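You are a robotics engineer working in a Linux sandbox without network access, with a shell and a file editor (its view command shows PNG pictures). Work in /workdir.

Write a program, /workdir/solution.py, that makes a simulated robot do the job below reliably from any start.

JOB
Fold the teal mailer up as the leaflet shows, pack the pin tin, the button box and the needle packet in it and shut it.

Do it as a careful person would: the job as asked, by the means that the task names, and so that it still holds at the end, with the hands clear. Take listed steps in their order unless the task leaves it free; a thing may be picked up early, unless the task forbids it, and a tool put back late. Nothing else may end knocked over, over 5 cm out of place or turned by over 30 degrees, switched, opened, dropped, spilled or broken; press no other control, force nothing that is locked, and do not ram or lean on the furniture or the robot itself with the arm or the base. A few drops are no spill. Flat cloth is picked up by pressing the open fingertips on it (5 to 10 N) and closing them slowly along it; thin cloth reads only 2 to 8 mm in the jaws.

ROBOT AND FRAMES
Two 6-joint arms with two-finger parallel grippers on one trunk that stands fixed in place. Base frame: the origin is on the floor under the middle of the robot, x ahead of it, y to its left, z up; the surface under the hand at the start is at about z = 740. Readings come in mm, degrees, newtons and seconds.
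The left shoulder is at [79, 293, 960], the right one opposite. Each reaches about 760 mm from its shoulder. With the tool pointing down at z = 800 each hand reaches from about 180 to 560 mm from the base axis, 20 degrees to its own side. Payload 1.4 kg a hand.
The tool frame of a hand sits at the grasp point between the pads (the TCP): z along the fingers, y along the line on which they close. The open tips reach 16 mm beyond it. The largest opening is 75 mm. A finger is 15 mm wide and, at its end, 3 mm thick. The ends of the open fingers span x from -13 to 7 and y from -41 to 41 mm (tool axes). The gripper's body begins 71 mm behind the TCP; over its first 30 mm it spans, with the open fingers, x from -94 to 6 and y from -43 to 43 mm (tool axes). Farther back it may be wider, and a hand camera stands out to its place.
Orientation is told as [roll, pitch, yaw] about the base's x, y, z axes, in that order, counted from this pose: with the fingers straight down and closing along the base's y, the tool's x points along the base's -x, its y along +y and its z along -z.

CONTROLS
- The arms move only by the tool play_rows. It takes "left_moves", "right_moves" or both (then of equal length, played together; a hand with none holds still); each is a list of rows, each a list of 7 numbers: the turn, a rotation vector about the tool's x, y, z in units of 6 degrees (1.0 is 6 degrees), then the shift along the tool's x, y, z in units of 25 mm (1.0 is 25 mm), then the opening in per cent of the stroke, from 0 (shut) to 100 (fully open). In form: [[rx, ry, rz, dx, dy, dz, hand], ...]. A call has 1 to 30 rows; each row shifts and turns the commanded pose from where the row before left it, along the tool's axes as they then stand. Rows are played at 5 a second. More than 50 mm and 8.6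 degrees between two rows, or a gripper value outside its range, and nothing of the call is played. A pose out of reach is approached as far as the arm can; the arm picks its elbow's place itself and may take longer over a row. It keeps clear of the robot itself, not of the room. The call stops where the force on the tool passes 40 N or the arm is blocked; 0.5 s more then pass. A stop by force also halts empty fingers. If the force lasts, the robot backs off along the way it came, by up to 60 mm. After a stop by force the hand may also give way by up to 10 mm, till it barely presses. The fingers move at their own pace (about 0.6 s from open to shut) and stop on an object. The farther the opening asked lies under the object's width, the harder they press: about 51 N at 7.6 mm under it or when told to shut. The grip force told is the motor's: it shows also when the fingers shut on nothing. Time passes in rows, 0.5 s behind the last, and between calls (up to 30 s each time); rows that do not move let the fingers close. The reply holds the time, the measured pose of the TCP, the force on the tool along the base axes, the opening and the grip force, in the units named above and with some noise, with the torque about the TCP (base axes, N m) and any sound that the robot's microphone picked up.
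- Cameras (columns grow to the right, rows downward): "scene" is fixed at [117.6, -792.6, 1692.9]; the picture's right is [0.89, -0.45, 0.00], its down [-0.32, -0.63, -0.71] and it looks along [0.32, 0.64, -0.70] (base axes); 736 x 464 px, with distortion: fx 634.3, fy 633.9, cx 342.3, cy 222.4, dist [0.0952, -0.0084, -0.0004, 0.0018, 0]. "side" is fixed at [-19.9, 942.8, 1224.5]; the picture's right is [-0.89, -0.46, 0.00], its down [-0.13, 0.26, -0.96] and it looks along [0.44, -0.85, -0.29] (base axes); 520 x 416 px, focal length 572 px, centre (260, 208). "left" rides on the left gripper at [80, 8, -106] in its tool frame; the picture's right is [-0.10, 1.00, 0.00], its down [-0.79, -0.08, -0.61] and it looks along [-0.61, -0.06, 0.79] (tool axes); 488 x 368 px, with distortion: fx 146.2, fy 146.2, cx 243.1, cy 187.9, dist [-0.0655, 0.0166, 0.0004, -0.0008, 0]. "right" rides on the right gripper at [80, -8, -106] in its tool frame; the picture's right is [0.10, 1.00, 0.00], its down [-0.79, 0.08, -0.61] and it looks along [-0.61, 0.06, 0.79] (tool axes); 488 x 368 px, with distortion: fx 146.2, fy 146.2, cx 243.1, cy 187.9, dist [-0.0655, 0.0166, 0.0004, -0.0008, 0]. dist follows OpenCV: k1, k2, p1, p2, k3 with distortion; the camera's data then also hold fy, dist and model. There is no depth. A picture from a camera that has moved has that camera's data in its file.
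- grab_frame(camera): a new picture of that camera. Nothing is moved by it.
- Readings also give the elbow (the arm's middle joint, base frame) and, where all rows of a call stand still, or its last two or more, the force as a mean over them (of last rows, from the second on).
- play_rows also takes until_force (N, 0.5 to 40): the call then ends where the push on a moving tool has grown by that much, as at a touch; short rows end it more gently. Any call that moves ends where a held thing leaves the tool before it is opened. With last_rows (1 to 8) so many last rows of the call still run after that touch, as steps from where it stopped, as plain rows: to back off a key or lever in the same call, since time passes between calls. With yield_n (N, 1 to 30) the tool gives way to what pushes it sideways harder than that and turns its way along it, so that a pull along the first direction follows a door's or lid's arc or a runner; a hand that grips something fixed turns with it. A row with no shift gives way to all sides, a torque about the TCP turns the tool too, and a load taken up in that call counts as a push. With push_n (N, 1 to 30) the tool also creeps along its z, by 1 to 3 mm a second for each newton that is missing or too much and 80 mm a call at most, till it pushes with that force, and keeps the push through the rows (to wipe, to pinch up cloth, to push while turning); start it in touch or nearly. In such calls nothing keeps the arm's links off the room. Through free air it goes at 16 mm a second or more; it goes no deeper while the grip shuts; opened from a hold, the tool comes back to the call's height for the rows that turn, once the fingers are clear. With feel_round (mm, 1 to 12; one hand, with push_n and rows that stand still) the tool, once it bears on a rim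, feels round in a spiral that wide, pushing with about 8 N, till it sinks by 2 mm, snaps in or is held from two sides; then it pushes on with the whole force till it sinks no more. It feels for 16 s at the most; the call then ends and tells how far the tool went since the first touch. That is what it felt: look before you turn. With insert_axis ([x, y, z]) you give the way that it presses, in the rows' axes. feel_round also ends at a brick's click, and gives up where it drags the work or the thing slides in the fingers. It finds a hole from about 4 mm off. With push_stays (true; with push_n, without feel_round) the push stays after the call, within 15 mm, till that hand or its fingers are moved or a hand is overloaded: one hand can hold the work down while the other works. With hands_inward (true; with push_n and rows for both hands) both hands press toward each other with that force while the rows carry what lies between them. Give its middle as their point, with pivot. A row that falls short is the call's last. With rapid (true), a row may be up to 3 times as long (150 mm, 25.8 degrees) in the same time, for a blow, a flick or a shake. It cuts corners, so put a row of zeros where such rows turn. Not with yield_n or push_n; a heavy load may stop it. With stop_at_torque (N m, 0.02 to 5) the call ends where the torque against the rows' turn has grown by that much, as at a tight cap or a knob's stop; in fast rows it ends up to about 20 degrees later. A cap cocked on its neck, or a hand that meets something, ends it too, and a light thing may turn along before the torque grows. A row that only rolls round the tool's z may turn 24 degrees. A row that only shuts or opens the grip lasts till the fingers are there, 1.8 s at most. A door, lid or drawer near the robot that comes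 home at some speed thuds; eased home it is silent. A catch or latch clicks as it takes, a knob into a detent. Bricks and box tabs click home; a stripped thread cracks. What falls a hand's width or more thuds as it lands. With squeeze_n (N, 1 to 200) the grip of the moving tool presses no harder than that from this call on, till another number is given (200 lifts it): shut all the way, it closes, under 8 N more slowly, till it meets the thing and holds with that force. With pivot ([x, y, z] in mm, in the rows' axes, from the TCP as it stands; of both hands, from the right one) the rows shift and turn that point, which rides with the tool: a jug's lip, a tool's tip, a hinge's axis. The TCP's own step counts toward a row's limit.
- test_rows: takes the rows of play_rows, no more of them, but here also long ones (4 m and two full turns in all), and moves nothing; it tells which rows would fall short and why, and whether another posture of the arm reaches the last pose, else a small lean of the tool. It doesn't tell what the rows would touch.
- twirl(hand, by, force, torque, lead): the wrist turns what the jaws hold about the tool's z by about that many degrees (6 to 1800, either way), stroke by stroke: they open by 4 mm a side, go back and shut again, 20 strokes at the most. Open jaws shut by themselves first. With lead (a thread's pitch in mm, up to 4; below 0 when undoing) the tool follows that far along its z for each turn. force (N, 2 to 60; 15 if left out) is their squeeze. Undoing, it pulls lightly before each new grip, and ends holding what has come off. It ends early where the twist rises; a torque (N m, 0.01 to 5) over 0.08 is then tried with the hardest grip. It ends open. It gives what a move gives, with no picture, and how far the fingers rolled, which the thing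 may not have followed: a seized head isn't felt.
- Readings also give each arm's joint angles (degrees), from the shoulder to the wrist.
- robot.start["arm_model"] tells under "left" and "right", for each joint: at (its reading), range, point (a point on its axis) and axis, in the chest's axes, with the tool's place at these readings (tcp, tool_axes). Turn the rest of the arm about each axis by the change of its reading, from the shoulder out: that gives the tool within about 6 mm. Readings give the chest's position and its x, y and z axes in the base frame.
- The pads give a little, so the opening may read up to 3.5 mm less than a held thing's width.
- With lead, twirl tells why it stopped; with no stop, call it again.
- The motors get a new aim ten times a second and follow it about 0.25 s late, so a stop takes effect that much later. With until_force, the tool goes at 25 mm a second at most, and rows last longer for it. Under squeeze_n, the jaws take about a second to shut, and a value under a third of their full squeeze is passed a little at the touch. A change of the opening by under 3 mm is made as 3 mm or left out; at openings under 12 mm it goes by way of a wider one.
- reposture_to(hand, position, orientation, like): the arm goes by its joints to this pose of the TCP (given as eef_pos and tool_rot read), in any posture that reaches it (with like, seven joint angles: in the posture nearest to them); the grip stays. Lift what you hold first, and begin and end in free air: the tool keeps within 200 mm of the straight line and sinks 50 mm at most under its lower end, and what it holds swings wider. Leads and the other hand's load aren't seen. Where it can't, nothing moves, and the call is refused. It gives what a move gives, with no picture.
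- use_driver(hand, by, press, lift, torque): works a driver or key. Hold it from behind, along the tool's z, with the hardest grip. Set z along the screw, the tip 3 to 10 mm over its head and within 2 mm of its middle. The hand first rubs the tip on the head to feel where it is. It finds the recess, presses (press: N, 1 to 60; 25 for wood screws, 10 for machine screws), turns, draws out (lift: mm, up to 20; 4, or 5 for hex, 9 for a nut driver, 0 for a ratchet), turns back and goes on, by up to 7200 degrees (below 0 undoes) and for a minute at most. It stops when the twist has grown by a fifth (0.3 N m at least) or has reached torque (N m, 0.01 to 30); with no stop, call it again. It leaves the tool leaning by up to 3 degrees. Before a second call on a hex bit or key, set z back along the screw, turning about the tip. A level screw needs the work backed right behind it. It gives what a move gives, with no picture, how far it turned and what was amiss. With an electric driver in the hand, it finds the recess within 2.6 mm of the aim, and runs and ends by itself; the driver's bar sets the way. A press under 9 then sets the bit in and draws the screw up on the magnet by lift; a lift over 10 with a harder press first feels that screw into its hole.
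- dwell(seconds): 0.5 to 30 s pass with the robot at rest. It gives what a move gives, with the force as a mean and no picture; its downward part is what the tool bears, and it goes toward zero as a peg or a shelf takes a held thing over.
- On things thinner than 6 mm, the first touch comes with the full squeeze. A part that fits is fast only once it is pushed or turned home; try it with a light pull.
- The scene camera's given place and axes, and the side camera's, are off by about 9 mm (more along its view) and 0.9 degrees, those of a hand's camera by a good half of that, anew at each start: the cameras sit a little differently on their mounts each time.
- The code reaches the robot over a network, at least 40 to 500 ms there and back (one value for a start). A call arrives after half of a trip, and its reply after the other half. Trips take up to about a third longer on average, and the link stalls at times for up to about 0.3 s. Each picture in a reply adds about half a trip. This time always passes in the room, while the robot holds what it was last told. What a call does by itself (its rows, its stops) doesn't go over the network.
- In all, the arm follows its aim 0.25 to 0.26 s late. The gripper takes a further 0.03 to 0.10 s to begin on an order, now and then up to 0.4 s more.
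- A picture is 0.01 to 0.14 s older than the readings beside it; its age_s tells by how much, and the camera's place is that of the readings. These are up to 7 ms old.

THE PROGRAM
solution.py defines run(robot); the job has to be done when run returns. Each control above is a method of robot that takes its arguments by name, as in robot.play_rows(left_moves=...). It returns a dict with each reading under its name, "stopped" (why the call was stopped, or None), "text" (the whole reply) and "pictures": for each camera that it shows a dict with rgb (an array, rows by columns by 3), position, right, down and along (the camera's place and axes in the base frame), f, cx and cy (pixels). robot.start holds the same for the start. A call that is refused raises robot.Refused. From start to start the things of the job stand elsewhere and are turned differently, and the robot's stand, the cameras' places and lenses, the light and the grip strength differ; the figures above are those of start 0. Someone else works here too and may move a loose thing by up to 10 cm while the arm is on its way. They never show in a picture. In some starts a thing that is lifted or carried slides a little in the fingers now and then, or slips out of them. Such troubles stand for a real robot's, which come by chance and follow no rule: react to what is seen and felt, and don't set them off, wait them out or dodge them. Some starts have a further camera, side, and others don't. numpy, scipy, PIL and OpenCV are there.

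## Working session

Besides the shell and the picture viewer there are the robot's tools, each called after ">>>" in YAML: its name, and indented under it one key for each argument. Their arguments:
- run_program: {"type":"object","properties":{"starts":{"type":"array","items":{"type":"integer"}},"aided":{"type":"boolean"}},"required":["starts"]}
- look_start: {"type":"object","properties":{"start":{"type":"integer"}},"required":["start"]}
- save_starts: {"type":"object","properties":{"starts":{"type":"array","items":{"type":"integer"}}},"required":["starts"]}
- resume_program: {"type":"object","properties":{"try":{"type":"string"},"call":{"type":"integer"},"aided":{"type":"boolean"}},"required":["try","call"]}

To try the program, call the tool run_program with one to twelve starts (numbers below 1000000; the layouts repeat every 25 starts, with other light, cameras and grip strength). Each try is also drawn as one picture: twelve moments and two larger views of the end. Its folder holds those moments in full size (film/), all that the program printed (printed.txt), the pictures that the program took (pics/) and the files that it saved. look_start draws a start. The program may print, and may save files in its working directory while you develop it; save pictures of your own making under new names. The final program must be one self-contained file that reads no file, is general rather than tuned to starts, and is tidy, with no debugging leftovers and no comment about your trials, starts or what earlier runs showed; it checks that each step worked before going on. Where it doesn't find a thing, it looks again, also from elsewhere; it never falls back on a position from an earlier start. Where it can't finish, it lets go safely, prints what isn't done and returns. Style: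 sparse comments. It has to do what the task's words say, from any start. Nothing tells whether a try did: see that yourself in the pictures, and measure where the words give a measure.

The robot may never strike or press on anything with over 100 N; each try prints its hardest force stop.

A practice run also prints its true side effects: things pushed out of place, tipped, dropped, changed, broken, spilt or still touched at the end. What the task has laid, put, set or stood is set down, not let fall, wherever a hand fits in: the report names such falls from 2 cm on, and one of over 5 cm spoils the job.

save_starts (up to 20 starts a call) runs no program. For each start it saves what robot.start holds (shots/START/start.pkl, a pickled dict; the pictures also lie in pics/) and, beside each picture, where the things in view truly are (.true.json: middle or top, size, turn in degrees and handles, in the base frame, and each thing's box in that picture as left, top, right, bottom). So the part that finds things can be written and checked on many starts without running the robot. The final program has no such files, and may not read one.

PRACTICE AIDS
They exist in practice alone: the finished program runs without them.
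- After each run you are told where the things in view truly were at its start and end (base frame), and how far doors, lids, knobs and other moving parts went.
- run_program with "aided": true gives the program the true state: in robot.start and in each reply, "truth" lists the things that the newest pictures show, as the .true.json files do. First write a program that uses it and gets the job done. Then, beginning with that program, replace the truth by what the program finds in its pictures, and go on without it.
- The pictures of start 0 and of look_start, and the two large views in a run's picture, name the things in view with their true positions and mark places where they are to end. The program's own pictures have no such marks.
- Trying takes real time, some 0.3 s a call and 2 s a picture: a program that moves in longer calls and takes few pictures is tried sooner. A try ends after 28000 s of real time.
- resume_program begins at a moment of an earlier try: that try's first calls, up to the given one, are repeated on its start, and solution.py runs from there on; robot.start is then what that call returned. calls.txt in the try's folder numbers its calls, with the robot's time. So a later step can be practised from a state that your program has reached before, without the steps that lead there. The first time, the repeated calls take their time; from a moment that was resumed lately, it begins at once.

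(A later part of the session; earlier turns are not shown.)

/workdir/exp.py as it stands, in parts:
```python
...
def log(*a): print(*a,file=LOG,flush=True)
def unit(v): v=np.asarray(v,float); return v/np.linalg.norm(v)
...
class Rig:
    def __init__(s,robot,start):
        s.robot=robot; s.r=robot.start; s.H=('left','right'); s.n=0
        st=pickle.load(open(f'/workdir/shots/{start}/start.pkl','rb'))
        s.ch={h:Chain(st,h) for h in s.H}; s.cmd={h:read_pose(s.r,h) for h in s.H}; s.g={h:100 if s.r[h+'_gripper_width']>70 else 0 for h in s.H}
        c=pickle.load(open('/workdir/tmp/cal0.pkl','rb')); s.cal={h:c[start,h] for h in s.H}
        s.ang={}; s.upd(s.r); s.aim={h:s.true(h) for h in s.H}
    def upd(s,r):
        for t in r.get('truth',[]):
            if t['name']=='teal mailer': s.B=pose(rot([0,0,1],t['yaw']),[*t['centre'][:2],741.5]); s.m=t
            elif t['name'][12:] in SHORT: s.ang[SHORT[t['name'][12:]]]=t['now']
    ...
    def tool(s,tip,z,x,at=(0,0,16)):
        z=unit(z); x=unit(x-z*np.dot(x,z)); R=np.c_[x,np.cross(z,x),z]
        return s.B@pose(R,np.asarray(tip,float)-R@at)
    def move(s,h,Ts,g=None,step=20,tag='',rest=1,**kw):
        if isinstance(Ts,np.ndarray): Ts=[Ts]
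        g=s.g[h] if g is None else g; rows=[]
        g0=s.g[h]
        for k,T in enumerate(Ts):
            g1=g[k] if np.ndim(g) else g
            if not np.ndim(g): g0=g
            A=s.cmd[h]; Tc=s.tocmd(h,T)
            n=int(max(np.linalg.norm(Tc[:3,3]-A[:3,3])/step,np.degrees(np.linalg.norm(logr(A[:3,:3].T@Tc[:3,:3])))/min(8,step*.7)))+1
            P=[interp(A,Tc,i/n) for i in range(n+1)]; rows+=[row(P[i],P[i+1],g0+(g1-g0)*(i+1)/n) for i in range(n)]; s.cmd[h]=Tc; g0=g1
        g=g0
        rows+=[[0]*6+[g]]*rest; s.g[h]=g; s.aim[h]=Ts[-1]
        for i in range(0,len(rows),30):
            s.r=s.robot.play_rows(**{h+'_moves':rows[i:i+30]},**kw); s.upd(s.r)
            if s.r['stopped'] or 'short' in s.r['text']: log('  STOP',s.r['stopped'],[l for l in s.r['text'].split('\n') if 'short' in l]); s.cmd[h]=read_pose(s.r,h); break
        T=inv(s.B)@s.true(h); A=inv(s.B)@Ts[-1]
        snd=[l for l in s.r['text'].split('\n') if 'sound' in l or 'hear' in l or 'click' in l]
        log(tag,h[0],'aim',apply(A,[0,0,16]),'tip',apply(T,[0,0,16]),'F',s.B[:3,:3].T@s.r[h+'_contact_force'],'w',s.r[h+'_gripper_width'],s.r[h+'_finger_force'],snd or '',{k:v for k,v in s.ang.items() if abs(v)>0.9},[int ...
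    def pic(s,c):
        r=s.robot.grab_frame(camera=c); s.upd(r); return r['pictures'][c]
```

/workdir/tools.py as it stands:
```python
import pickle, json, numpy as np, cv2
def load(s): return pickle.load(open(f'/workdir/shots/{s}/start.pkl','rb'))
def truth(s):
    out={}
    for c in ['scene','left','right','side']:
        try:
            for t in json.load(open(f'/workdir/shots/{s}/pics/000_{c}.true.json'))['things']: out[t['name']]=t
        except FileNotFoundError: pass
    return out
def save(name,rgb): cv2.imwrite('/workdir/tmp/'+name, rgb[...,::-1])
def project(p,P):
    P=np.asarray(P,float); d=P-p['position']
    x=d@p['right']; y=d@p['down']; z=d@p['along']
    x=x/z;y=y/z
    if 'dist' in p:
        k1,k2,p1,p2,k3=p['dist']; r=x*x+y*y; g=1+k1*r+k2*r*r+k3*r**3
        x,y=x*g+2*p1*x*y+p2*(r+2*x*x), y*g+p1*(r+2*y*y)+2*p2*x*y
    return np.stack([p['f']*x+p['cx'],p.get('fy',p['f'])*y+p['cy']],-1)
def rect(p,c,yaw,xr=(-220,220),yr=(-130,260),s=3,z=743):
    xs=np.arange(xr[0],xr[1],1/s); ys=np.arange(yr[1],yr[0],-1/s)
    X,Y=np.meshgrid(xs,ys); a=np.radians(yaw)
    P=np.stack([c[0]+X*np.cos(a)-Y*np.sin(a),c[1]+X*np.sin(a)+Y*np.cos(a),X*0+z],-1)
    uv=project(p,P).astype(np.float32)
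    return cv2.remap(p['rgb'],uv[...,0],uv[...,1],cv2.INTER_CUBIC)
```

View /workdir/start0/pics/000_scene.png

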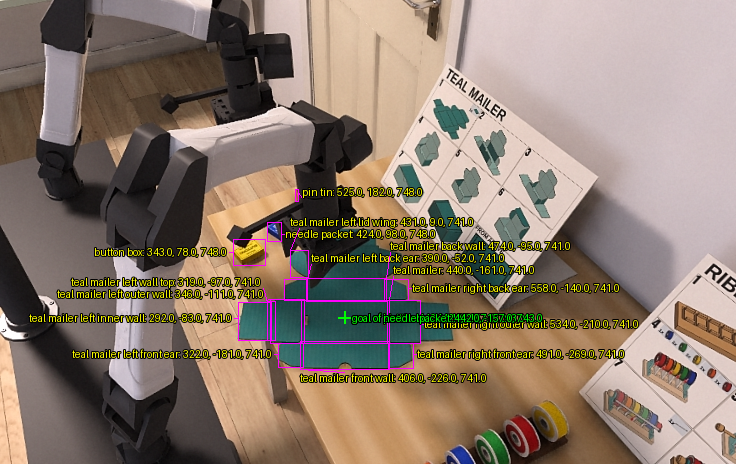

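```bash
cd /workdir; cat runs/011_start16/log.txt; ls runs/011_start16 runs/011_start16/pics; python3 -c "
from tools import *
t=truth(16)
for k,v in t.items(): print(k,{a:b for a,b in v.items() if a not in('name','box')})
"
```

```text
 r aim [ 35.  -71.5  98.2] tip [ 35.7 -72.9  97.6] F [-1.1  1.6 -0.4] w 75.0 0.0  {} [381, -85, -96, 0]
 r aim [ 35.  -71.5   8.2] tip [ 34.8 -69.8   9.7] F [-0.1 -0.7  0.8] w 75.0 0.0  {} [381, -85, -96, 0]
 r aim [ 35.  -71.5  -7.8] tip [ 36.3 -71.6  -2.5] F [-1.  -5.2 14.9] w 74.8 0.0  {} [381, -85, -96, 0]
 r aim [ 35.  -67.   -7.6] tip [ 36.6 -67.8  -2.1] F [-1.5 -5.5 14.1] w 67.2 11.5  {} [381, -85, -96, 0]
 r aim [ 35.  -65.    1.7] tip [ 36.7 -68.2   8.2] F [-0.6 -3.8 11.9] w 63.6 7.2  {'front': 21.1} [381, -85, -96, 0]
 r aim [ 35.  -70.4   3.1] tip [ 36.2 -73.2   9.7] F [-2.3  0.1 13.7] w 74.4 0.1  {'front': 4.3} [381, -85, -96, 0]
 r aim [ 35.1 -72.4  -7.8] tip [ 37.1 -74.7  -2.1] F [-3.1 -3.5 16.4] w 74.4 0.0  {'front': 4.3} [382, -85, -96, 0]
 r aim [ 34.9 -66.   -7.6] tip [ 37.4 -69.2  -1.5] F [-2.5 -3.8 15.6] w 63.7 11.5  {'front': 4.8} [381, -85, -96, 0]
 r aim [ 35.2 -67.    1.7] tip [ 37.  -69.9   7.4] F [ 0.9 -1.4  8.2] w 50.4 0.0  {'front': 5.6} [383, -85, -96, 0]
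 r aim [ 35.  -62.9   4.9] tip [ 37.  -69.3  11.8] F [ 0.5 -0.8  7.2] w 53.0 0.0  {'front': 5.6} [383, -85, -96, 0]
 r aim [ 34.8 -56.3   3. ] tip [ 37.  -64.2   9.9] F [-0.8 -1.6  7.4] w 43.4 0.1  {'front': 5.6} [381, -85, -96, 0]
 r aim [ 34.9 -52.6   1.1] tip [ 36.8 -60.6   8.3] F [-0.5 -0.9  7.9] w 33.7 0.2  {'front': 5.6} [380, -85, -96, 0]
 r aim [ 34.8 -47.   -0.8] tip [ 37.  -56.1   6.3] F [-0.1 -1.5  6.8] w 24.3 0.0  {'front': 5.6} [378, -85, -96, 0]
 r aim [ 34.9 -43.4  -2.6] tip [ 36.9 -52.3   4.6] F [ 0.1 -2.   7.2] w 14.8 0.0  {'front': 5.6} [377, -85, -96, 0]
 r aim [ 34.8 -37.7  -4.5] tip [ 36.6 -48.6   2.5] F [-1.3 -2.   5.3] w 3.6 0.0  {'front': 5.6} [375, -85, -96, 0]
 r aim [ 34.1 -64.9   5.2] tip [ 35.4 -74.8  13.8] F [-1.8  0.1  9. ] w 59.9 0.0  {'front': 5.6} [376, -86, -96, 0]
5.6
 r aim [ 35.1 -60.   13.3] tip [ 35.6 -69.5  23.9] F [ 1.9 -3.3  3.9] w 60.1 0.1  {'front': 5.6} [377, -86, -96, 0]
 r aim [ 34.4 -43.9  -2.8] tip [ 34.5 -52.4   7.3] F [ 0.7 -2.8  4.2] w 10.0 0.0  {'front': 5.6} [381, -87, -96, 0]
 r aim [ 34.  -59.1  13.3] tip [ 33.2 -70.5  24.4] F [-2.   2.2  3.6] w 59.8 0.0  {'front': 5.6} [381, -88, -96, 0]
5.6
runs/011_start16:
calls.txt
film
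film.png
log.txt
pics
printed.txt
solution.py

runs/011_start16/pics:
000_left.json
000_left.png
000_right.json
000_right.png
000_scene.json
000_scene.png
000_side.json
000_side.png
002_right.json
002_right.png
006_right.json
006_right.png
023_right.json
023_right.png
024_scene.json
024_scene.png
034_right.json
034_right.png
035_scene.json
035_scene.png
teal mailer {'centre': [381.0, -85.0, 741.0], 'size': [156.0, 93.0, 3.0], 'yaw': -96.0, 'tilt': 0, 'foot_top_z': [740.0, 743.0]}
pin tin {'centre': [453.0, 193.0, 748.0], 'size': [56.0, 34.0, 16.0], 'yaw': 127.0, 'tilt': 0, 'foot_top_z': [740.0, 756.0]}
teal mailer inside {'top': [385.0, -85.0, 743.0], 'size': [112.0, 66.0], 'yaw': -96.0}
button box {'centre': [558.0, 167.0, 748.0], 'size': [52.0, 34.0, 16.0], 'yaw': -42.0, 'tilt': 0, 'foot_top_z': [740.0, 756.0]}
needle packet {'centre': [563.0, 77.0, 748.0], 'size': [62.0, 26.0, 16.0], 'yaw': 71.0, 'tilt': 0, 'foot_top_z': [740.0, 756.0]}
teal mailer front wall {'centre': [308.0, -77.0, 741.0], 'moves': 'turns', 'axis': [0.1, 0.99, 0.0], 'pivot': [335.0, -80.0, 741.0], 'now': -0.0, 'shut_open': [90.0, 0.0]}
teal mailer left front ear {'centre': [319.0, 17.0, 741.0], 'handles': [[324.0, 31.0, 741.0]], 'moves': 'turns', 'axis': [0.99, -0.1, 0.0], 'pivot': [315.0, -2.0, 741.0], 'now': -0.0, 'shut_open': [90.0, 0.0]}
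teal mailer right front ear {'centre': [299.0, -172.0, 741.0], 'handles': [[302.0, -186.0, 741.0]], 'moves': 'turns', 'axis': [-0.99, 0.1, 0.0], 'pivot': [299.0, -151.0, 741.0], 'now': -0.0, 'shut_open': [90.0, 0.0]}
teal mailer left outer wall {'centre': [392.0, 21.0, 741.0], 'moves': 'turns', 'axis': [0.99, -0.1, 0.0], 'pivot': [389.0, -7.0, 741.0], 'now': -0.0, 'shut_open': [90.0, 0.0]}
teal mailer right outer wall {'centre': [370.0, -190.0, 741.0], 'moves': 'turns', 'axis': [-0.99, 0.1, 0.0], 'pivot': [373.0, -162.0, 741.0], 'now': -0.0, 'shut_open': [90.0, 0.0]}
teal mailer back wall {'centre': [455.0, -92.0, 741.0], 'moves': 'turns', 'axis': [-0.1, -0.99, 0.0], 'pivot': [428.0, -89.0, 741.0], 'now': -0.0, 'shut_open': [90.0, 0.0]}
teal mailer left wall top {'centre': [395.0, 52.0, 741.0], 'moves': 'turns', 'axis': [0.99, -0.1, 0.0], 'pivot': [395.0, 48.0, 741.0], 'now': -0.0, 'shut_open': [90.0, 0.0]}
teal mailer right wall top {'centre': [367.0, -221.0, 741.0], 'moves': 'turns', 'axis': [-0.99, 0.1, 0.0], 'pivot': [368.0, -217.0, 741.0], 'now': -0.0, 'shut_open': [90.0, 0.0]}
teal mailer left back ear {'centre': [463.0, 2.0, 741.0], 'handles': [[461.0, 17.0, 741.0]], 'moves': 'turns', 'axis': [0.99, -0.1, 0.0], 'pivot': [463.0, -18.0, 741.0], 'now': 0.0, 'shut_open': [90.0, 0.0]}
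teal mailer right back ear {'centre': [444.0, -186.0, 741.0], 'handles': [[438.0, -200.0, 741.0]], 'moves': 'turns', 'axis': [-0.99, 0.1, 0.0], 'pivot': [448.0, -167.0, 741.0], 'now': 0.0, 'shut_open': [90.0, 0.0]}
teal mailer left inner wall {'centre': [398.0, 81.0, 741.0], 'handles': [[400.0, 101.0, 741.0]], 'moves': 'turns', 'axis': [0.99, -0.1, 0.0], 'pivot': [396.0, 55.0, 741.0], 'now': -0.0, 'shut_open': [90.0, 0.0]}
```

```bash
cd /workdir; python3 -c "
from tools import *
for s in range(25):
    t=truth(s); m=t['teal mailer']
    print(s,m['centre'][:2],m['yaw'],[(k[:3],t[k]['centre'][:2],t[k]['yaw']) for k in ('pin tin','button box','needle packet') if k in t])
"
```

```text
0 [440.0, -161.0] -28.0 [('pin', [525.0, 182.0], -11.0), ('but', [343.0, 78.0], -169.0), ('nee', [424.0, 98.0], 112.0)]
1 [335.0, -116.0] -119.0 [('pin', [381.0, 148.0], 152.0), ('but', [474.0, 115.0], -102.0), ('nee', [554.0, -29.0], 133.0)]
2 [488.0, -218.0] -116.0 [('pin', [430.0, -30.0], 82.0), ('but', [529.0, 101.0], 117.0), ('nee', [673.0, 81.0], 176.0)]
3 [472.0, -202.0] -96.0 [('pin', [504.0, 121.0], 51.0), ('but', [616.0, 132.0], 97.0), ('nee', [578.0, -14.0], -1.0)]
4 [412.0, -29.0] -91.0 [('pin', [649.0, 137.0], -26.0), ('but', [692.0, 218.0], 62.0), ('nee', [518.0, 223.0], -57.0)]
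5 [399.0, -184.0] -25.0 [('pin', [296.0, 61.0], -51.0), ('but', [286.0, -37.0], -134.0), ('nee', [382.0, 109.0], 174.0)]
6 [311.0, -57.0] -109.0 [('pin', [265.0, 148.0], -134.0), ('but', [556.0, 130.0], 106.0), ('nee', [479.0, 113.0], -138.0)]
7 [447.0, -123.0] -91.0 [('pin', [559.0, 164.0], 76.0), ('but', [554.0, 65.0], 162.0), ('nee', [635.0, 152.0], -76.0)]
8 [470.0, -118.0] 152.0 [('pin', [471.0, 161.0], 65.0), ('but', [434.0, 274.0], -117.0), ('nee', [710.0, 260.0], 23.0)]
9 [365.0, -244.0] 118.0 [('pin', [501.0, 20.0], -77.0), ('but', [406.0, -28.0], 75.0), ('nee', [312.0, 29.0], 97.0)]
10 [388.0, -100.0] 113.0 [('pin', [315.0, 134.0], 119.0), ('but', [391.0, 140.0], -92.0), ('nee', [627.0, 169.0], -75.0)]
11 [499.0, -168.0] 163.0 [('pin', [420.0, 9.0], -71.0), ('but', [669.0, 85.0], 61.0), ('nee', [543.0, -24.0], 10.0)]
12 [339.0, -94.0] 18.0 [('pin', [256.0, 205.0], 168.0), ('but', [457.0, 92.0], -173.0), ('nee', [479.0, 186.0], 85.0)]
13 [372.0, -227.0] -80.0 [('pin', [310.0, 81.0], 11.0), ('but', [549.0, 19.0], 29.0), ('nee', [404.0, 145.0], -84.0)]
14 [503.0, -92.0] 42.0 [('pin', [672.0, 245.0], 175.0), ('but', [467.0, 155.0], 175.0), ('nee', [606.0, 157.0], -99.0)]
15 [461.0, -130.0] 13.0 [('pin', [376.0, 130.0], -20.0), ('but', [630.0, 22.0], -40.0), ('nee', [526.0, 126.0], -74.0)]
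16 [381.0, -85.0] -96.0 [('pin', [453.0, 193.0], 127.0), ('but', [558.0, 167.0], -42.0), ('nee', [563.0, 77.0], 71.0)]
17 [420.0, -114.0] -109.0 [('pin', [425.0, 141.0], 113.0), ('but', [654.0, 162.0], -17.0), ('nee', [516.0, 133.0], -153.0)]
18 [454.0, -100.0] 57.0 [('pin', [445.0, 192.0], -56.0), ('but', [368.0, 147.0], -75.0), ('nee', [442.0, 105.0], -87.0)]
19 [406.0, -288.0] -95.0 [('pin', [434.0, 97.0], 75.0), ('but', [483.0, -28.0], 54.0), ('nee', [566.0, 94.0], 17.0)]
20 [470.0, -203.0] -172.0 [('pin', [488.0, 73.0], -140.0), ('but', [402.0, -15.0], 167.0), ('nee', [607.0, -18.0], 140.0)]
21 [273.0, -124.0] -98.0 [('pin', [339.0, 127.0], 3.0), ('but', [434.0, 53.0], -173.0), ('nee', [441.0, 133.0], -112.0)]
22 [457.0, -170.0] -162.0 [('pin', [467.0, 137.0], 54.0), ('but', [502.0, 27.0], 113.0), ('nee', [600.0, 129.0], 18.0)]
23 [429.0, -176.0] 155.0 [('pin', [507.0, 139.0], 54.0), ('but', [471.0, 53.0], -19.0), ('nee', [317.0, 81.0], -117.0)]
24 [302.0, -162.0] -77.0 [('pin', [380.0, 11.0], 112.0), ('but', [401.0, 101.0], -17.0), ('nee', [510.0, 155.0], -135.0)]
```

```bash
cd /workdir; ls -t tmp | head -40; ls runs; ls runs/00[1-4]*/pics | head -60
```

```text
cal0.pkl
cal0.py
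g.png
mount.pkl
arm2.py
res.pkl
fit1.py
seg.py
arm1.py
avg.png
avg.npy
tpl.py
r.png
leaf.png
m2.png
m1.png
m0.png
003_start4
004_start4
005_start16
005_start4
005_start7
006_start16
007_start16
008_start16
009_start16
010_start16
011_start16
runs/003_start4/pics:
000_left.json
000_left.png
000_right.json
000_right.png
000_scene.json
000_scene.png
000_side.json
000_side.png
021_right.json
021_right.png
024_right.json
024_right.png

runs/004_start4/pics:
000_left.json
000_left.png
000_right.json
000_right.png
000_scene.json
000_scene.png
000_side.json
000_side.png
004_scene.json
004_scene.png
006_scene.json
006_scene.png
009_scene.json
009_scene.png
011_scene.json
011_scene.png
014_scene.json
014_scene.png
016_scene.json
016_scene.png
```

View /workdir/runs/011_start16/pics/024_scene.png

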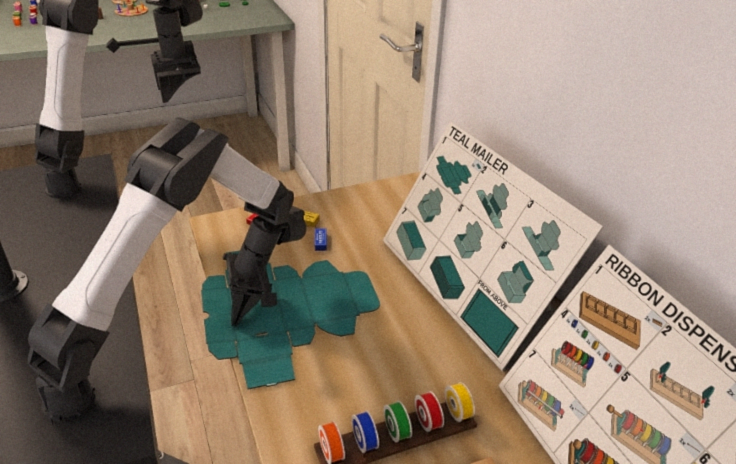

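```bash
cd /workdir; python3 -c "
import cv2,numpy as np
ims=[cv2.imread(f'runs/004_start4/pics/{n:03d}_scene.png') for n in (4,6,9,11,14,16)]
cv2.imwrite('tmp/g.png',cv2.resize(np.vstack([np.hstack(ims[:2]),np.hstack(ims[2:4]),np.hstack(ims[4:])]),None,fx=0.9,fy=0.9,interpolation=cv2.INTER_AREA))"; cat runs/004_start4/solution.py | tail -25
```

```text
    def look(R,g,tag):
        T=pose(R,c+R[:,2]*40)
        best=None
        for seed in range(8):
            q,e=ch.ik(T,np.random.uniform(ch.lim[:,0],ch.lim[:,1]) if seed else None)
            if e<1: best=q;break
        if best is None: print(tag,'no ik'); return False
        try:
            r=robot.reposture_to(hand='right',position=T[:3,3].tolist(),orientation=to_rpy(R).tolist())
        except robot.Refused as e:
            print(tag,e); return False
        for gg in g:
            r=robot.play_rows(right_moves=[[0,0,0,0,0,0,gg]]*4)
            p=robot.grab_frame(camera='scene')['pictures']['scene']
            out.append((tag,gg,read_pose(r,'right'),p)); print(tag,gg,r['right_eef_pos'],r['right_tool_rot'],r['right_gripper_width'])
        return True
    robot.play_rows(right_moves=[[0,0,0,0,0,-2*.99,100]]*3)
    for tag,ax,sg in [('y+',1,1),('y-',1,-1),('x+',0,1),('x-',0,-1),('z',2,-1)]:
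        for a in [0,30,-30,60,-60,90,-90,120,-120,150,-150,180]:
            v=rot(al,a)@ri
            if ax==1: R=np.c_[np.cross(sg*al,v),sg*al,v]
            elif ax==0: R=np.c_[sg*al,np.cross(v,sg*al),v]
            else: R=np.c_[v,np.cross(sg*al,v),sg*al]
            if look(R,[100,0],tag): break
    pickle.dump(out,open('g.pkl','wb'))
```

View /workdir/tmp/g.png

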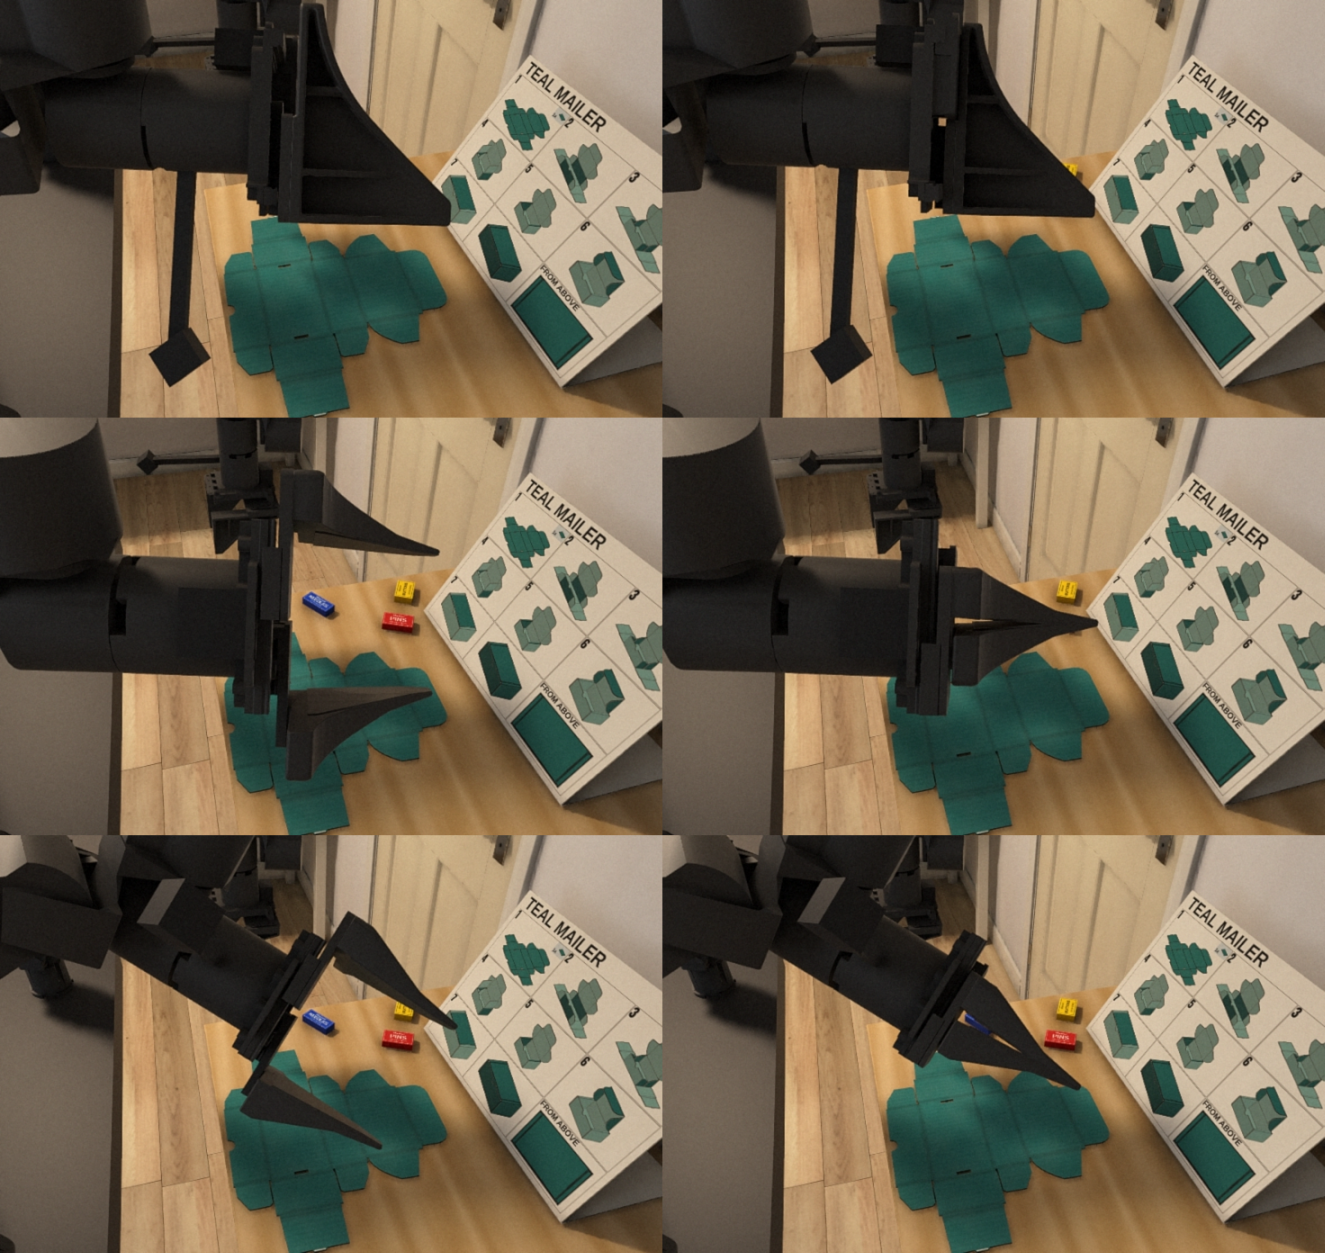

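```bash
cd /workdir; python3 - <<'E'
s=open('exp.py').read()
s=s.replace("def __init__(s,robot,start):\n","def __init__(s,robot,start=None):\n        x=[t for t in robot.start['truth'] if t['name']=='teal mailer'][0]['centre'][0]\n        s.start=start=start or min({4:412,7:447,16:381}.items(),key=lambda k:abs(k[1]-x))[0]\n")
s=s.replace("{k:v for k,v in s.ang.items() if abs(v)>0.9}","s.angs()")
s+='''    def angs(s):
        last=getattr(s,'last',{}); out={k:v for k,v in s.ang.items() if abs(v-last.get(k,0))>0.7}; s.last={**last,**out}
        return ' '.join(f'{k}={v:.0f}' for k,v in out.items())
    def wait(s,t):
        s.r=s.robot.dwell(seconds=t); s.upd(s.r); log('wait',t,s.angs())
D=np.array([0,0,-1.]); X=np.array([1.,0,0]); Y=np.array([0,1.,0]); Z=-D
def lean(dx=0,dy=0):
    return -unit([np.tan(np.radians(dx)),np.tan(np.radians(dy)),1])
def cs(a): return np.cos(np.radians(a)),np.sin(np.radians(a))
'''
open('exp.py','w').write(s)
E
cat > solution.py <<'E'
import sys; sys.path.insert(0,'/workdir')
from exp import *
def run(robot):
    g=Rig(robot); pre={4:5,7:8,16:11}[g.start]
    H=lambda z:g.tool([-55,0,z],lean(-35,0),-Y)
    g.move('left',H(60),0); g.move('left',H(8),0); g.move('left',H(-8),0,step=5)
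    W=lambda y,z,t=0:g.tool([50,y,z],lean(0,-t),X)
    g.move('right',W(-111,60),0); g.move('right',W(-111,6),0); g.move('right',W(-111,-4.5),0,step=4)
    g.pic('right')
    g.move('right',W(-104.5+pre,-3),0,step=4)
    for a in (8,16,24,35,50,65,80,92):
        c,s=cs(a); r=55-pre*(1 if a<40 else .7)
        g.move('right',W(-46.5-r*c-3,-1.5+r*s),0,step=4,tag=a)
    g.pic('scene')
    g.move('right',W(-85,45),0); g.wait(2); g.wait(20)
    for a in (100,110,120):
        c,s=cs(a); r=45
        g.move('right',W(-46.5-r*c-6,r*s,10),0,step=8,tag=a)
        g.move('right',W(-85,45,10),0); g.wait(2)
    g.wait(30)
    g.pic('scene')
E
```

```text
(no output)
```

>>> run_program:
  starts: [4,7,16]
  aided: true

```text
start 4: the program ran to its end; ended at 106 s after 31 calls; force stops 0; side effects: parcel is still touched; picture: runs/012_start4/film.png
truly, at the start (base frame, mm): teal mailer middle [412.0, -29.0, 741.0], turned -91.0 degrees; pin tin middle [649.0, 137.0, 748.0], turned -26.0 degrees; teal mailer inside top [416.0, -29.0, 743.0], turned -91.0 degrees; button box middle [692.0, 218.0, 748.0], turned 62.0 degrees; needle packet middle [518.0, 223.0, 748.0], turned -57.0 degrees; teal mailer front wall middle [338.0, -27.0, 741.0], turned to 0.0 degrees (shut 90.0, open 0.0); teal mailer right front ear middle [337.0, -122.0, 741.0], turned to -0.0 degrees (shut 90.0, open 0.0); teal mailer left inner wall middle [416.0, 138.0, 741.0], turned to -0.0 degrees (shut 90.0, open 0.0); teal mailer left wall top middle [415.0, 108.0, 741.0], turned to -0.0 degrees (shut 90.0, open 0.0); teal mailer left front ear middle [342.0, 68.0, 741.0], turned to -0.0 degrees (shut 90.0, open 0.0); teal mailer left outer wall middle [415.0, 77.0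, 741.0], turned to -0.0 degrees (shut 90.0, open 0.0); teal mailer right outer wall middle [409.0, -135.0, 741.0], turned to -0.0 degrees (shut 90.0, open 0.0); teal mailer right wall top middle [408.0, -166.0, 741.0], turned to -0.0 degrees (shut 90.0, open 0.0); teal mailer right inner wall middle [407.0, -196.0, 741.0], turned to -0.0 degrees (shut 90.0, open 0.0); teal mailer left back ear middle [487.0, 64.0, 741.0], turned to 0.0 degrees (shut 90.0, open 0.0); teal mailer back wall middle [486.0, -31.0, 741.0], turned to -0.0 degrees (shut 90.0, open 0.0)
truly, at the end (base frame, mm): teal mailer middle [413.0, -33.0, 741.0], turned -90.0 degrees; pin tin middle [649.0, 137.0, 748.0], turned -26.0 degrees; teal mailer inside top [417.0, -33.0, 743.0], turned -90.0 degrees; button box middle [692.0, 218.0, 748.0], turned 62.0 degrees; needle packet middle [518.0, 223.0, 748.0], turned -57.0 degrees; teal mailer left outer wall middle [414.0, 73.0, 741.0], turned to 0.0 degrees (shut 90.0, open 0.0); teal mailer right front ear middle [341.0, -127.0, 742.0], turned to -0.0 degrees (shut 90.0, open 0.0); teal mailer left wall top middle [414.0, 104.0, 742.0], turned to -0.0 degrees (shut 90.0, open 0.0); teal mailer left back ear middle [486.0, 62.0, 742.0], turned to 0.0 degrees (shut 90.0, open 0.0); teal mailer front wall middle [340.0, -32.0, 742.0], turned to 0.9 degrees (shut 90.0, open 0.0); teal mailer left front ear middle [341.0, 62.0, 742.0], turned to 0.0 degrees (shut 90.0, open 0.0); teal mailer back wall middle [487.0, -33.0, 741.0], turned to 0.0 degrees (shut 90.0, open 0.0); teal mailer left inner wall middle [414.0, 134.0, 742.0], turned to -0.0 degrees (shut 90.0, open 0.0); teal mailer right outer wall middle [413.0, -139.0, 742.0], turned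 to 0.0 degrees (shut 90.0, open 0.0); teal mailer right wall top middle [413.0, -169.0, 742.0], turned to -0.0 degrees (shut 90.0, open 0.0); teal mailer left lid wing middle [560.0, 54.0, 741.0], turned to 0.0 degrees (shut 90.0, open 0.0)
truly, parts that move: teal mailer front wall turns from 90 (shut) to 0 (open) degrees: 0 at the start, 0 to 1 on the way, 0.9 at the end; teal mailer right front ear turns from 90 (shut) to 0 (open) degrees: -0 at the start, -0 to -0 on the way, -0 at the end; teal mailer left inner wall turns from 90 (shut) to 0 (open) degrees: -0 at the start, -0 to -0 on the way, -0 at the end; teal mailer left wall top turns from 90 (shut) to 0 (open) degrees: -0 at the start, -0 to -0 on the way, -0 at the end; teal mailer left front ear turns from 90 (shut) to 0 (open) degrees: -0 at the start, -0 to -0 on the way, 0 at the end; teal mailer left outer wall turns from 90 (shut) to 0 (open) degrees: -0 at the start, -0 to -0 on the way, 0 at the end; teal mailer right outer wall turns from 90 (shut) to 0 (open) degrees: -0 at the start, -0 to -0 on the way, 0 at the end; teal mailer right wall top turns from 90 (shut) to 0 (open) degrees: -0 at the start, -0 to -0 on the way, -0 at the end

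start 7: the program ran to its end; ended at 99 s after 31 calls; force stops 0; side effects: parcel is still touched; picture: runs/012_start7/film.png
truly, at the start (base frame, mm): teal mailer middle [447.0, -123.0, 741.0], turned -91.0 degrees; pin tin middle [559.0, 164.0, 748.0], turned 76.0 degrees; teal mailer inside top [451.0, -123.0, 743.0], turned -91.0 degrees; button box middle [554.0, 65.0, 748.0], turned 162.0 degrees; needle packet middle [635.0, 152.0, 748.0], turned -76.0 degrees; teal mailer front wall middle [373.0, -121.0, 741.0], turned to 0.0 degrees (shut 90.0, open 0.0); teal mailer left inner wall middle [451.0, 44.0, 741.0], turned to -0.0 degrees (shut 90.0, open 0.0); teal mailer left front ear middle [377.0, -27.0, 741.0], turned to -0.0 degrees (shut 90.0, open 0.0); teal mailer left wall top middle [450.0, 14.0, 741.0], turned to -0.0 degrees (shut 90.0, open 0.0); teal mailer right front ear middle [372.0, -216.0, 741.0], turned to -0.0 degrees (shut 90.0, open 0.0); teal mailer left outer wall middle [449.0, -17.0, 741.0], turned to -0.0 degrees (shut 90.0, open 0.0); teal mailer right outer wall middle [444.0, -229.0, 741.0], turned to -0.0 degrees (shut 90.0, open 0.0); teal mailer right wall top middle [444.0, -260.0, 741.0], turned to -0.0 degrees (shut 90.0, open 0.0); teal mailer left back ear middle [521.0, -30.0, 741.0], turned to 0.0 degrees (shut 90.0, open 0.0); teal mailer right inner wall middle [443.0, -290.0, 741.0], turned to -0.0 degrees (shut 90.0, open 0.0); teal mailer back wall middle [521.0, -125.0, 741.0], turned to -0.0 degrees (shut 90.0, open 0.0)
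truly, at the end (base frame, mm): teal mailer middle [449.0, -126.0, 741.0], turned -90.0 degrees; pin tin middle [559.0, 164.0, 748.0], turned 76.0 degrees; teal mailer inside top [453.0, -126.0, 743.0], turned -90.0 degrees; button box middle [554.0, 65.0, 748.0], turned 162.0 degrees; needle packet middle [635.0, 152.0, 748.0], turned -76.0 degrees; teal mailer left outer wall middle [449.0, -20.0, 741.0], turned to 0.0 degrees (shut 90.0, open 0.0); teal mailer right front ear middle [376.0, -221.0, 742.0], turned to -0.0 degrees (shut 90.0, open 0.0); teal mailer left wall top middle [449.0, 11.0, 742.0], turned to -0.0 degrees (shut 90.0, open 0.0); teal mailer left back ear middle [521.0, -31.0, 742.0], turned to 0.0 degrees (shut 90.0, open 0.0); teal mailer front wall middle [375.0, -126.0, 742.0], turned to 0.6 degrees (shut 90.0, open 0.0); teal mailer left front ear middle [376.0, -31.0, 742.0], turned to 0.0 degrees (shut 90.0, open 0.0); teal mailer back wall middle [523.0, -126.0, 741.0], turned to 0.0 degrees (shut 90.0, open 0.0); teal mailer left inner wall middle [449.0, 41.0, 742.0], turned to -0.0 degrees (shut 90.0, open 0.0); teal mailer right outer wall middle [448.0, -232.0, 742.0], turned to 0.0 degrees (shut 90.0, open 0.0); teal mailer right wall top middle [448.0, -263.0, 742.0], turned to -0.0 degrees (shut 90.0, open 0.0); teal mailer left lid wing middle [595.0, -39.0, 741.0], turned to 0.0 degrees (shut 90.0, open 0.0)
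truly, parts that move: teal mailer front wall turns from 90 (shut) to 0 (open) degrees: 0 at the start, 0 to 0.7 on the way, 0.6 at the end; teal mailer left inner wall turns from 90 (shut) to 0 (open) degrees: -0 at the start, -0 to -0 on the way, -0 at the end; teal mailer left front ear turns from 90 (shut) to 0 (open) degrees: -0 at the start, -0 to -0 on the way, 0 at the end; teal mailer left wall top turns from 90 (shut) to 0 (open) degrees: -0 at the start, -0 to -0 on the way, -0 at the end; teal mailer right front ear turns from 90 (shut) to 0 (open) degrees: -0 at the start, -0 to -0 on the way, -0 at the end; teal mailer left outer wall turns from 90 (shut) to 0 (open) degrees: -0 at the start, -0 to -0 on the way, 0 at the end; teal mailer right outer wall turns from 90 (shut) to 0 (open) degrees: -0 at the start, -0 to -0 on the way, 0 at the end; teal mailer right wall top turns from 90 (shut) to 0 (open) degrees: -0 at the start, -0 to -0 on the way, -0 at the end

start 16: the program ran to its end; ended at 108 s after 32 calls; force stops 0; side effects: parcel is still touched; picture: runs/012_start16/film.png
truly, at the start (base frame, mm): teal mailer middle [381.0, -85.0, 741.0], turned -96.0 degrees; pin tin middle [453.0, 193.0, 748.0], turned 127.0 degrees; teal mailer inside top [385.0, -85.0, 743.0], turned -96.0 degrees; button box middle [558.0, 167.0, 748.0], turned -42.0 degrees; needle packet middle [563.0, 77.0, 748.0], turned 71.0 degrees; teal mailer front wall middle [308.0, -77.0, 741.0], turned to -0.0 degrees (shut 90.0, open 0.0); teal mailer left front ear middle [319.0, 17.0, 741.0], turned to -0.0 degrees (shut 90.0, open 0.0); teal mailer right front ear middle [299.0, -172.0, 741.0], turned to -0.0 degrees (shut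 90.0, open 0.0); teal mailer left outer wall middle [392.0, 21.0, 741.0], turned to -0.0 degrees (shut 90.0, open 0.0); teal mailer right outer wall middle [370.0, -190.0, 741.0], turned to -0.0 degrees (shut 90.0, open 0.0); teal mailer back wall middle [455.0, -92.0, 741.0], turned to -0.0 degrees (shut 90.0, open 0.0); teal mailer left wall top middle [395.0, 52.0, 741.0], turned to -0.0 degrees (shut 90.0, open 0.0); teal mailer right wall top middle [367.0, -221.0, 741.0], turned to -0.0 degrees (shut 90.0, open 0.0); teal mailer left back ear middle [463.0, 2.0, 741.0], turned to 0.0 degrees (shut 90.0, open 0.0); teal mailer right back ear middle [444.0, -186.0, 741.0], turned to 0.0 degrees (shut 90.0, open 0.0); teal mailer left inner wall middle [398.0, 81.0, 741.0], turned to -0.0 degrees (shut 90.0, open 0.0)
truly, at the end (base frame, mm): teal mailer middle [386.0, -90.0, 741.0], turned -92.0 degrees; pin tin middle [453.0, 193.0, 748.0], turned 127.0 degrees; teal mailer inside top [390.0, -90.0, 743.0], turned -92.0 degrees; button box middle [558.0, 167.0, 748.0], turned -42.0 degrees; needle packet middle [563.0, 77.0, 748.0], turned 71.0 degrees; teal mailer left outer wall middle [391.0, 16.0, 742.0], turned to 0.0 degrees (shut 90.0, open 0.0); teal mailer left wall top middle [392.0, 47.0, 742.0], turned to -0.0 degrees (shut 90.0, open 0.0); teal mailer right front ear middle [310.0, -181.0, 742.0], turned to -0.0 degrees (shut 90.0, open 0.0); teal mailer left front ear middle [318.0, 8.0, 742.0], turned to 0.0 degrees (shut 90.0, open 0.0); teal mailer left back ear middle [463.0, 2.0, 742.0], turned to 0.0 degrees (shut 90.0, open 0.0); teal mailer front wall middle [313.0, -87.0, 742.0], turned to 1.2 degrees (shut 90.0, open 0.0); teal mailer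 back wall middle [461.0, -93.0, 741.0], turned to 0.0 degrees (shut 90.0, open 0.0); teal mailer left inner wall middle [393.0, 77.0, 742.0], turned to -0.0 degrees (shut 90.0, open 0.0); teal mailer right outer wall middle [382.0, -196.0, 741.0], turned to -0.0 degrees (shut 90.0, open 0.0); teal mailer right wall top middle [381.0, -226.0, 742.0], turned to -0.0 degrees (shut 90.0, open 0.0); teal mailer left lid wing middle [536.0, -9.0, 742.0], turned to 0.0 degrees (shut 90.0, open 0.0)
truly, parts that move: teal mailer front wall turns from 90 (shut) to 0 (open) degrees: -0 at the start, -0 to 1.4 on the way, 1.2 at the end; teal mailer left front ear turns from 90 (shut) to 0 (open) degrees: -0 at the start, -0 to -0 on the way, 0 at the end; teal mailer right front ear turns from 90 (shut) to 0 (open) degrees: -0 at the start, -0 to -0 on the way, -0 at the end; teal mailer left outer wall turns from 90 (shut) to 0 (open) degrees: -0 at the start, -0 to -0 on the way, 0 at the end; teal mailer right outer wall turns from 90 (shut) to 0 (open) degrees: -0 at the start, -0 to -0 on the way, -0 at the end; teal mailer back wall turns from 90 (shut) to 0 (open) degrees: -0 at the start, -0 to -0 on the way, 0 at the end; teal mailer left wall top turns from 90 (shut) to 0 (open) degrees: -0 at the start, -0 to -0 on the way, -0 at the end; teal mailer right wall top turns from 90 (shut) to 0 (open) degrees: -0 at the start, -0 to -0 on the way, -0 at the end
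```

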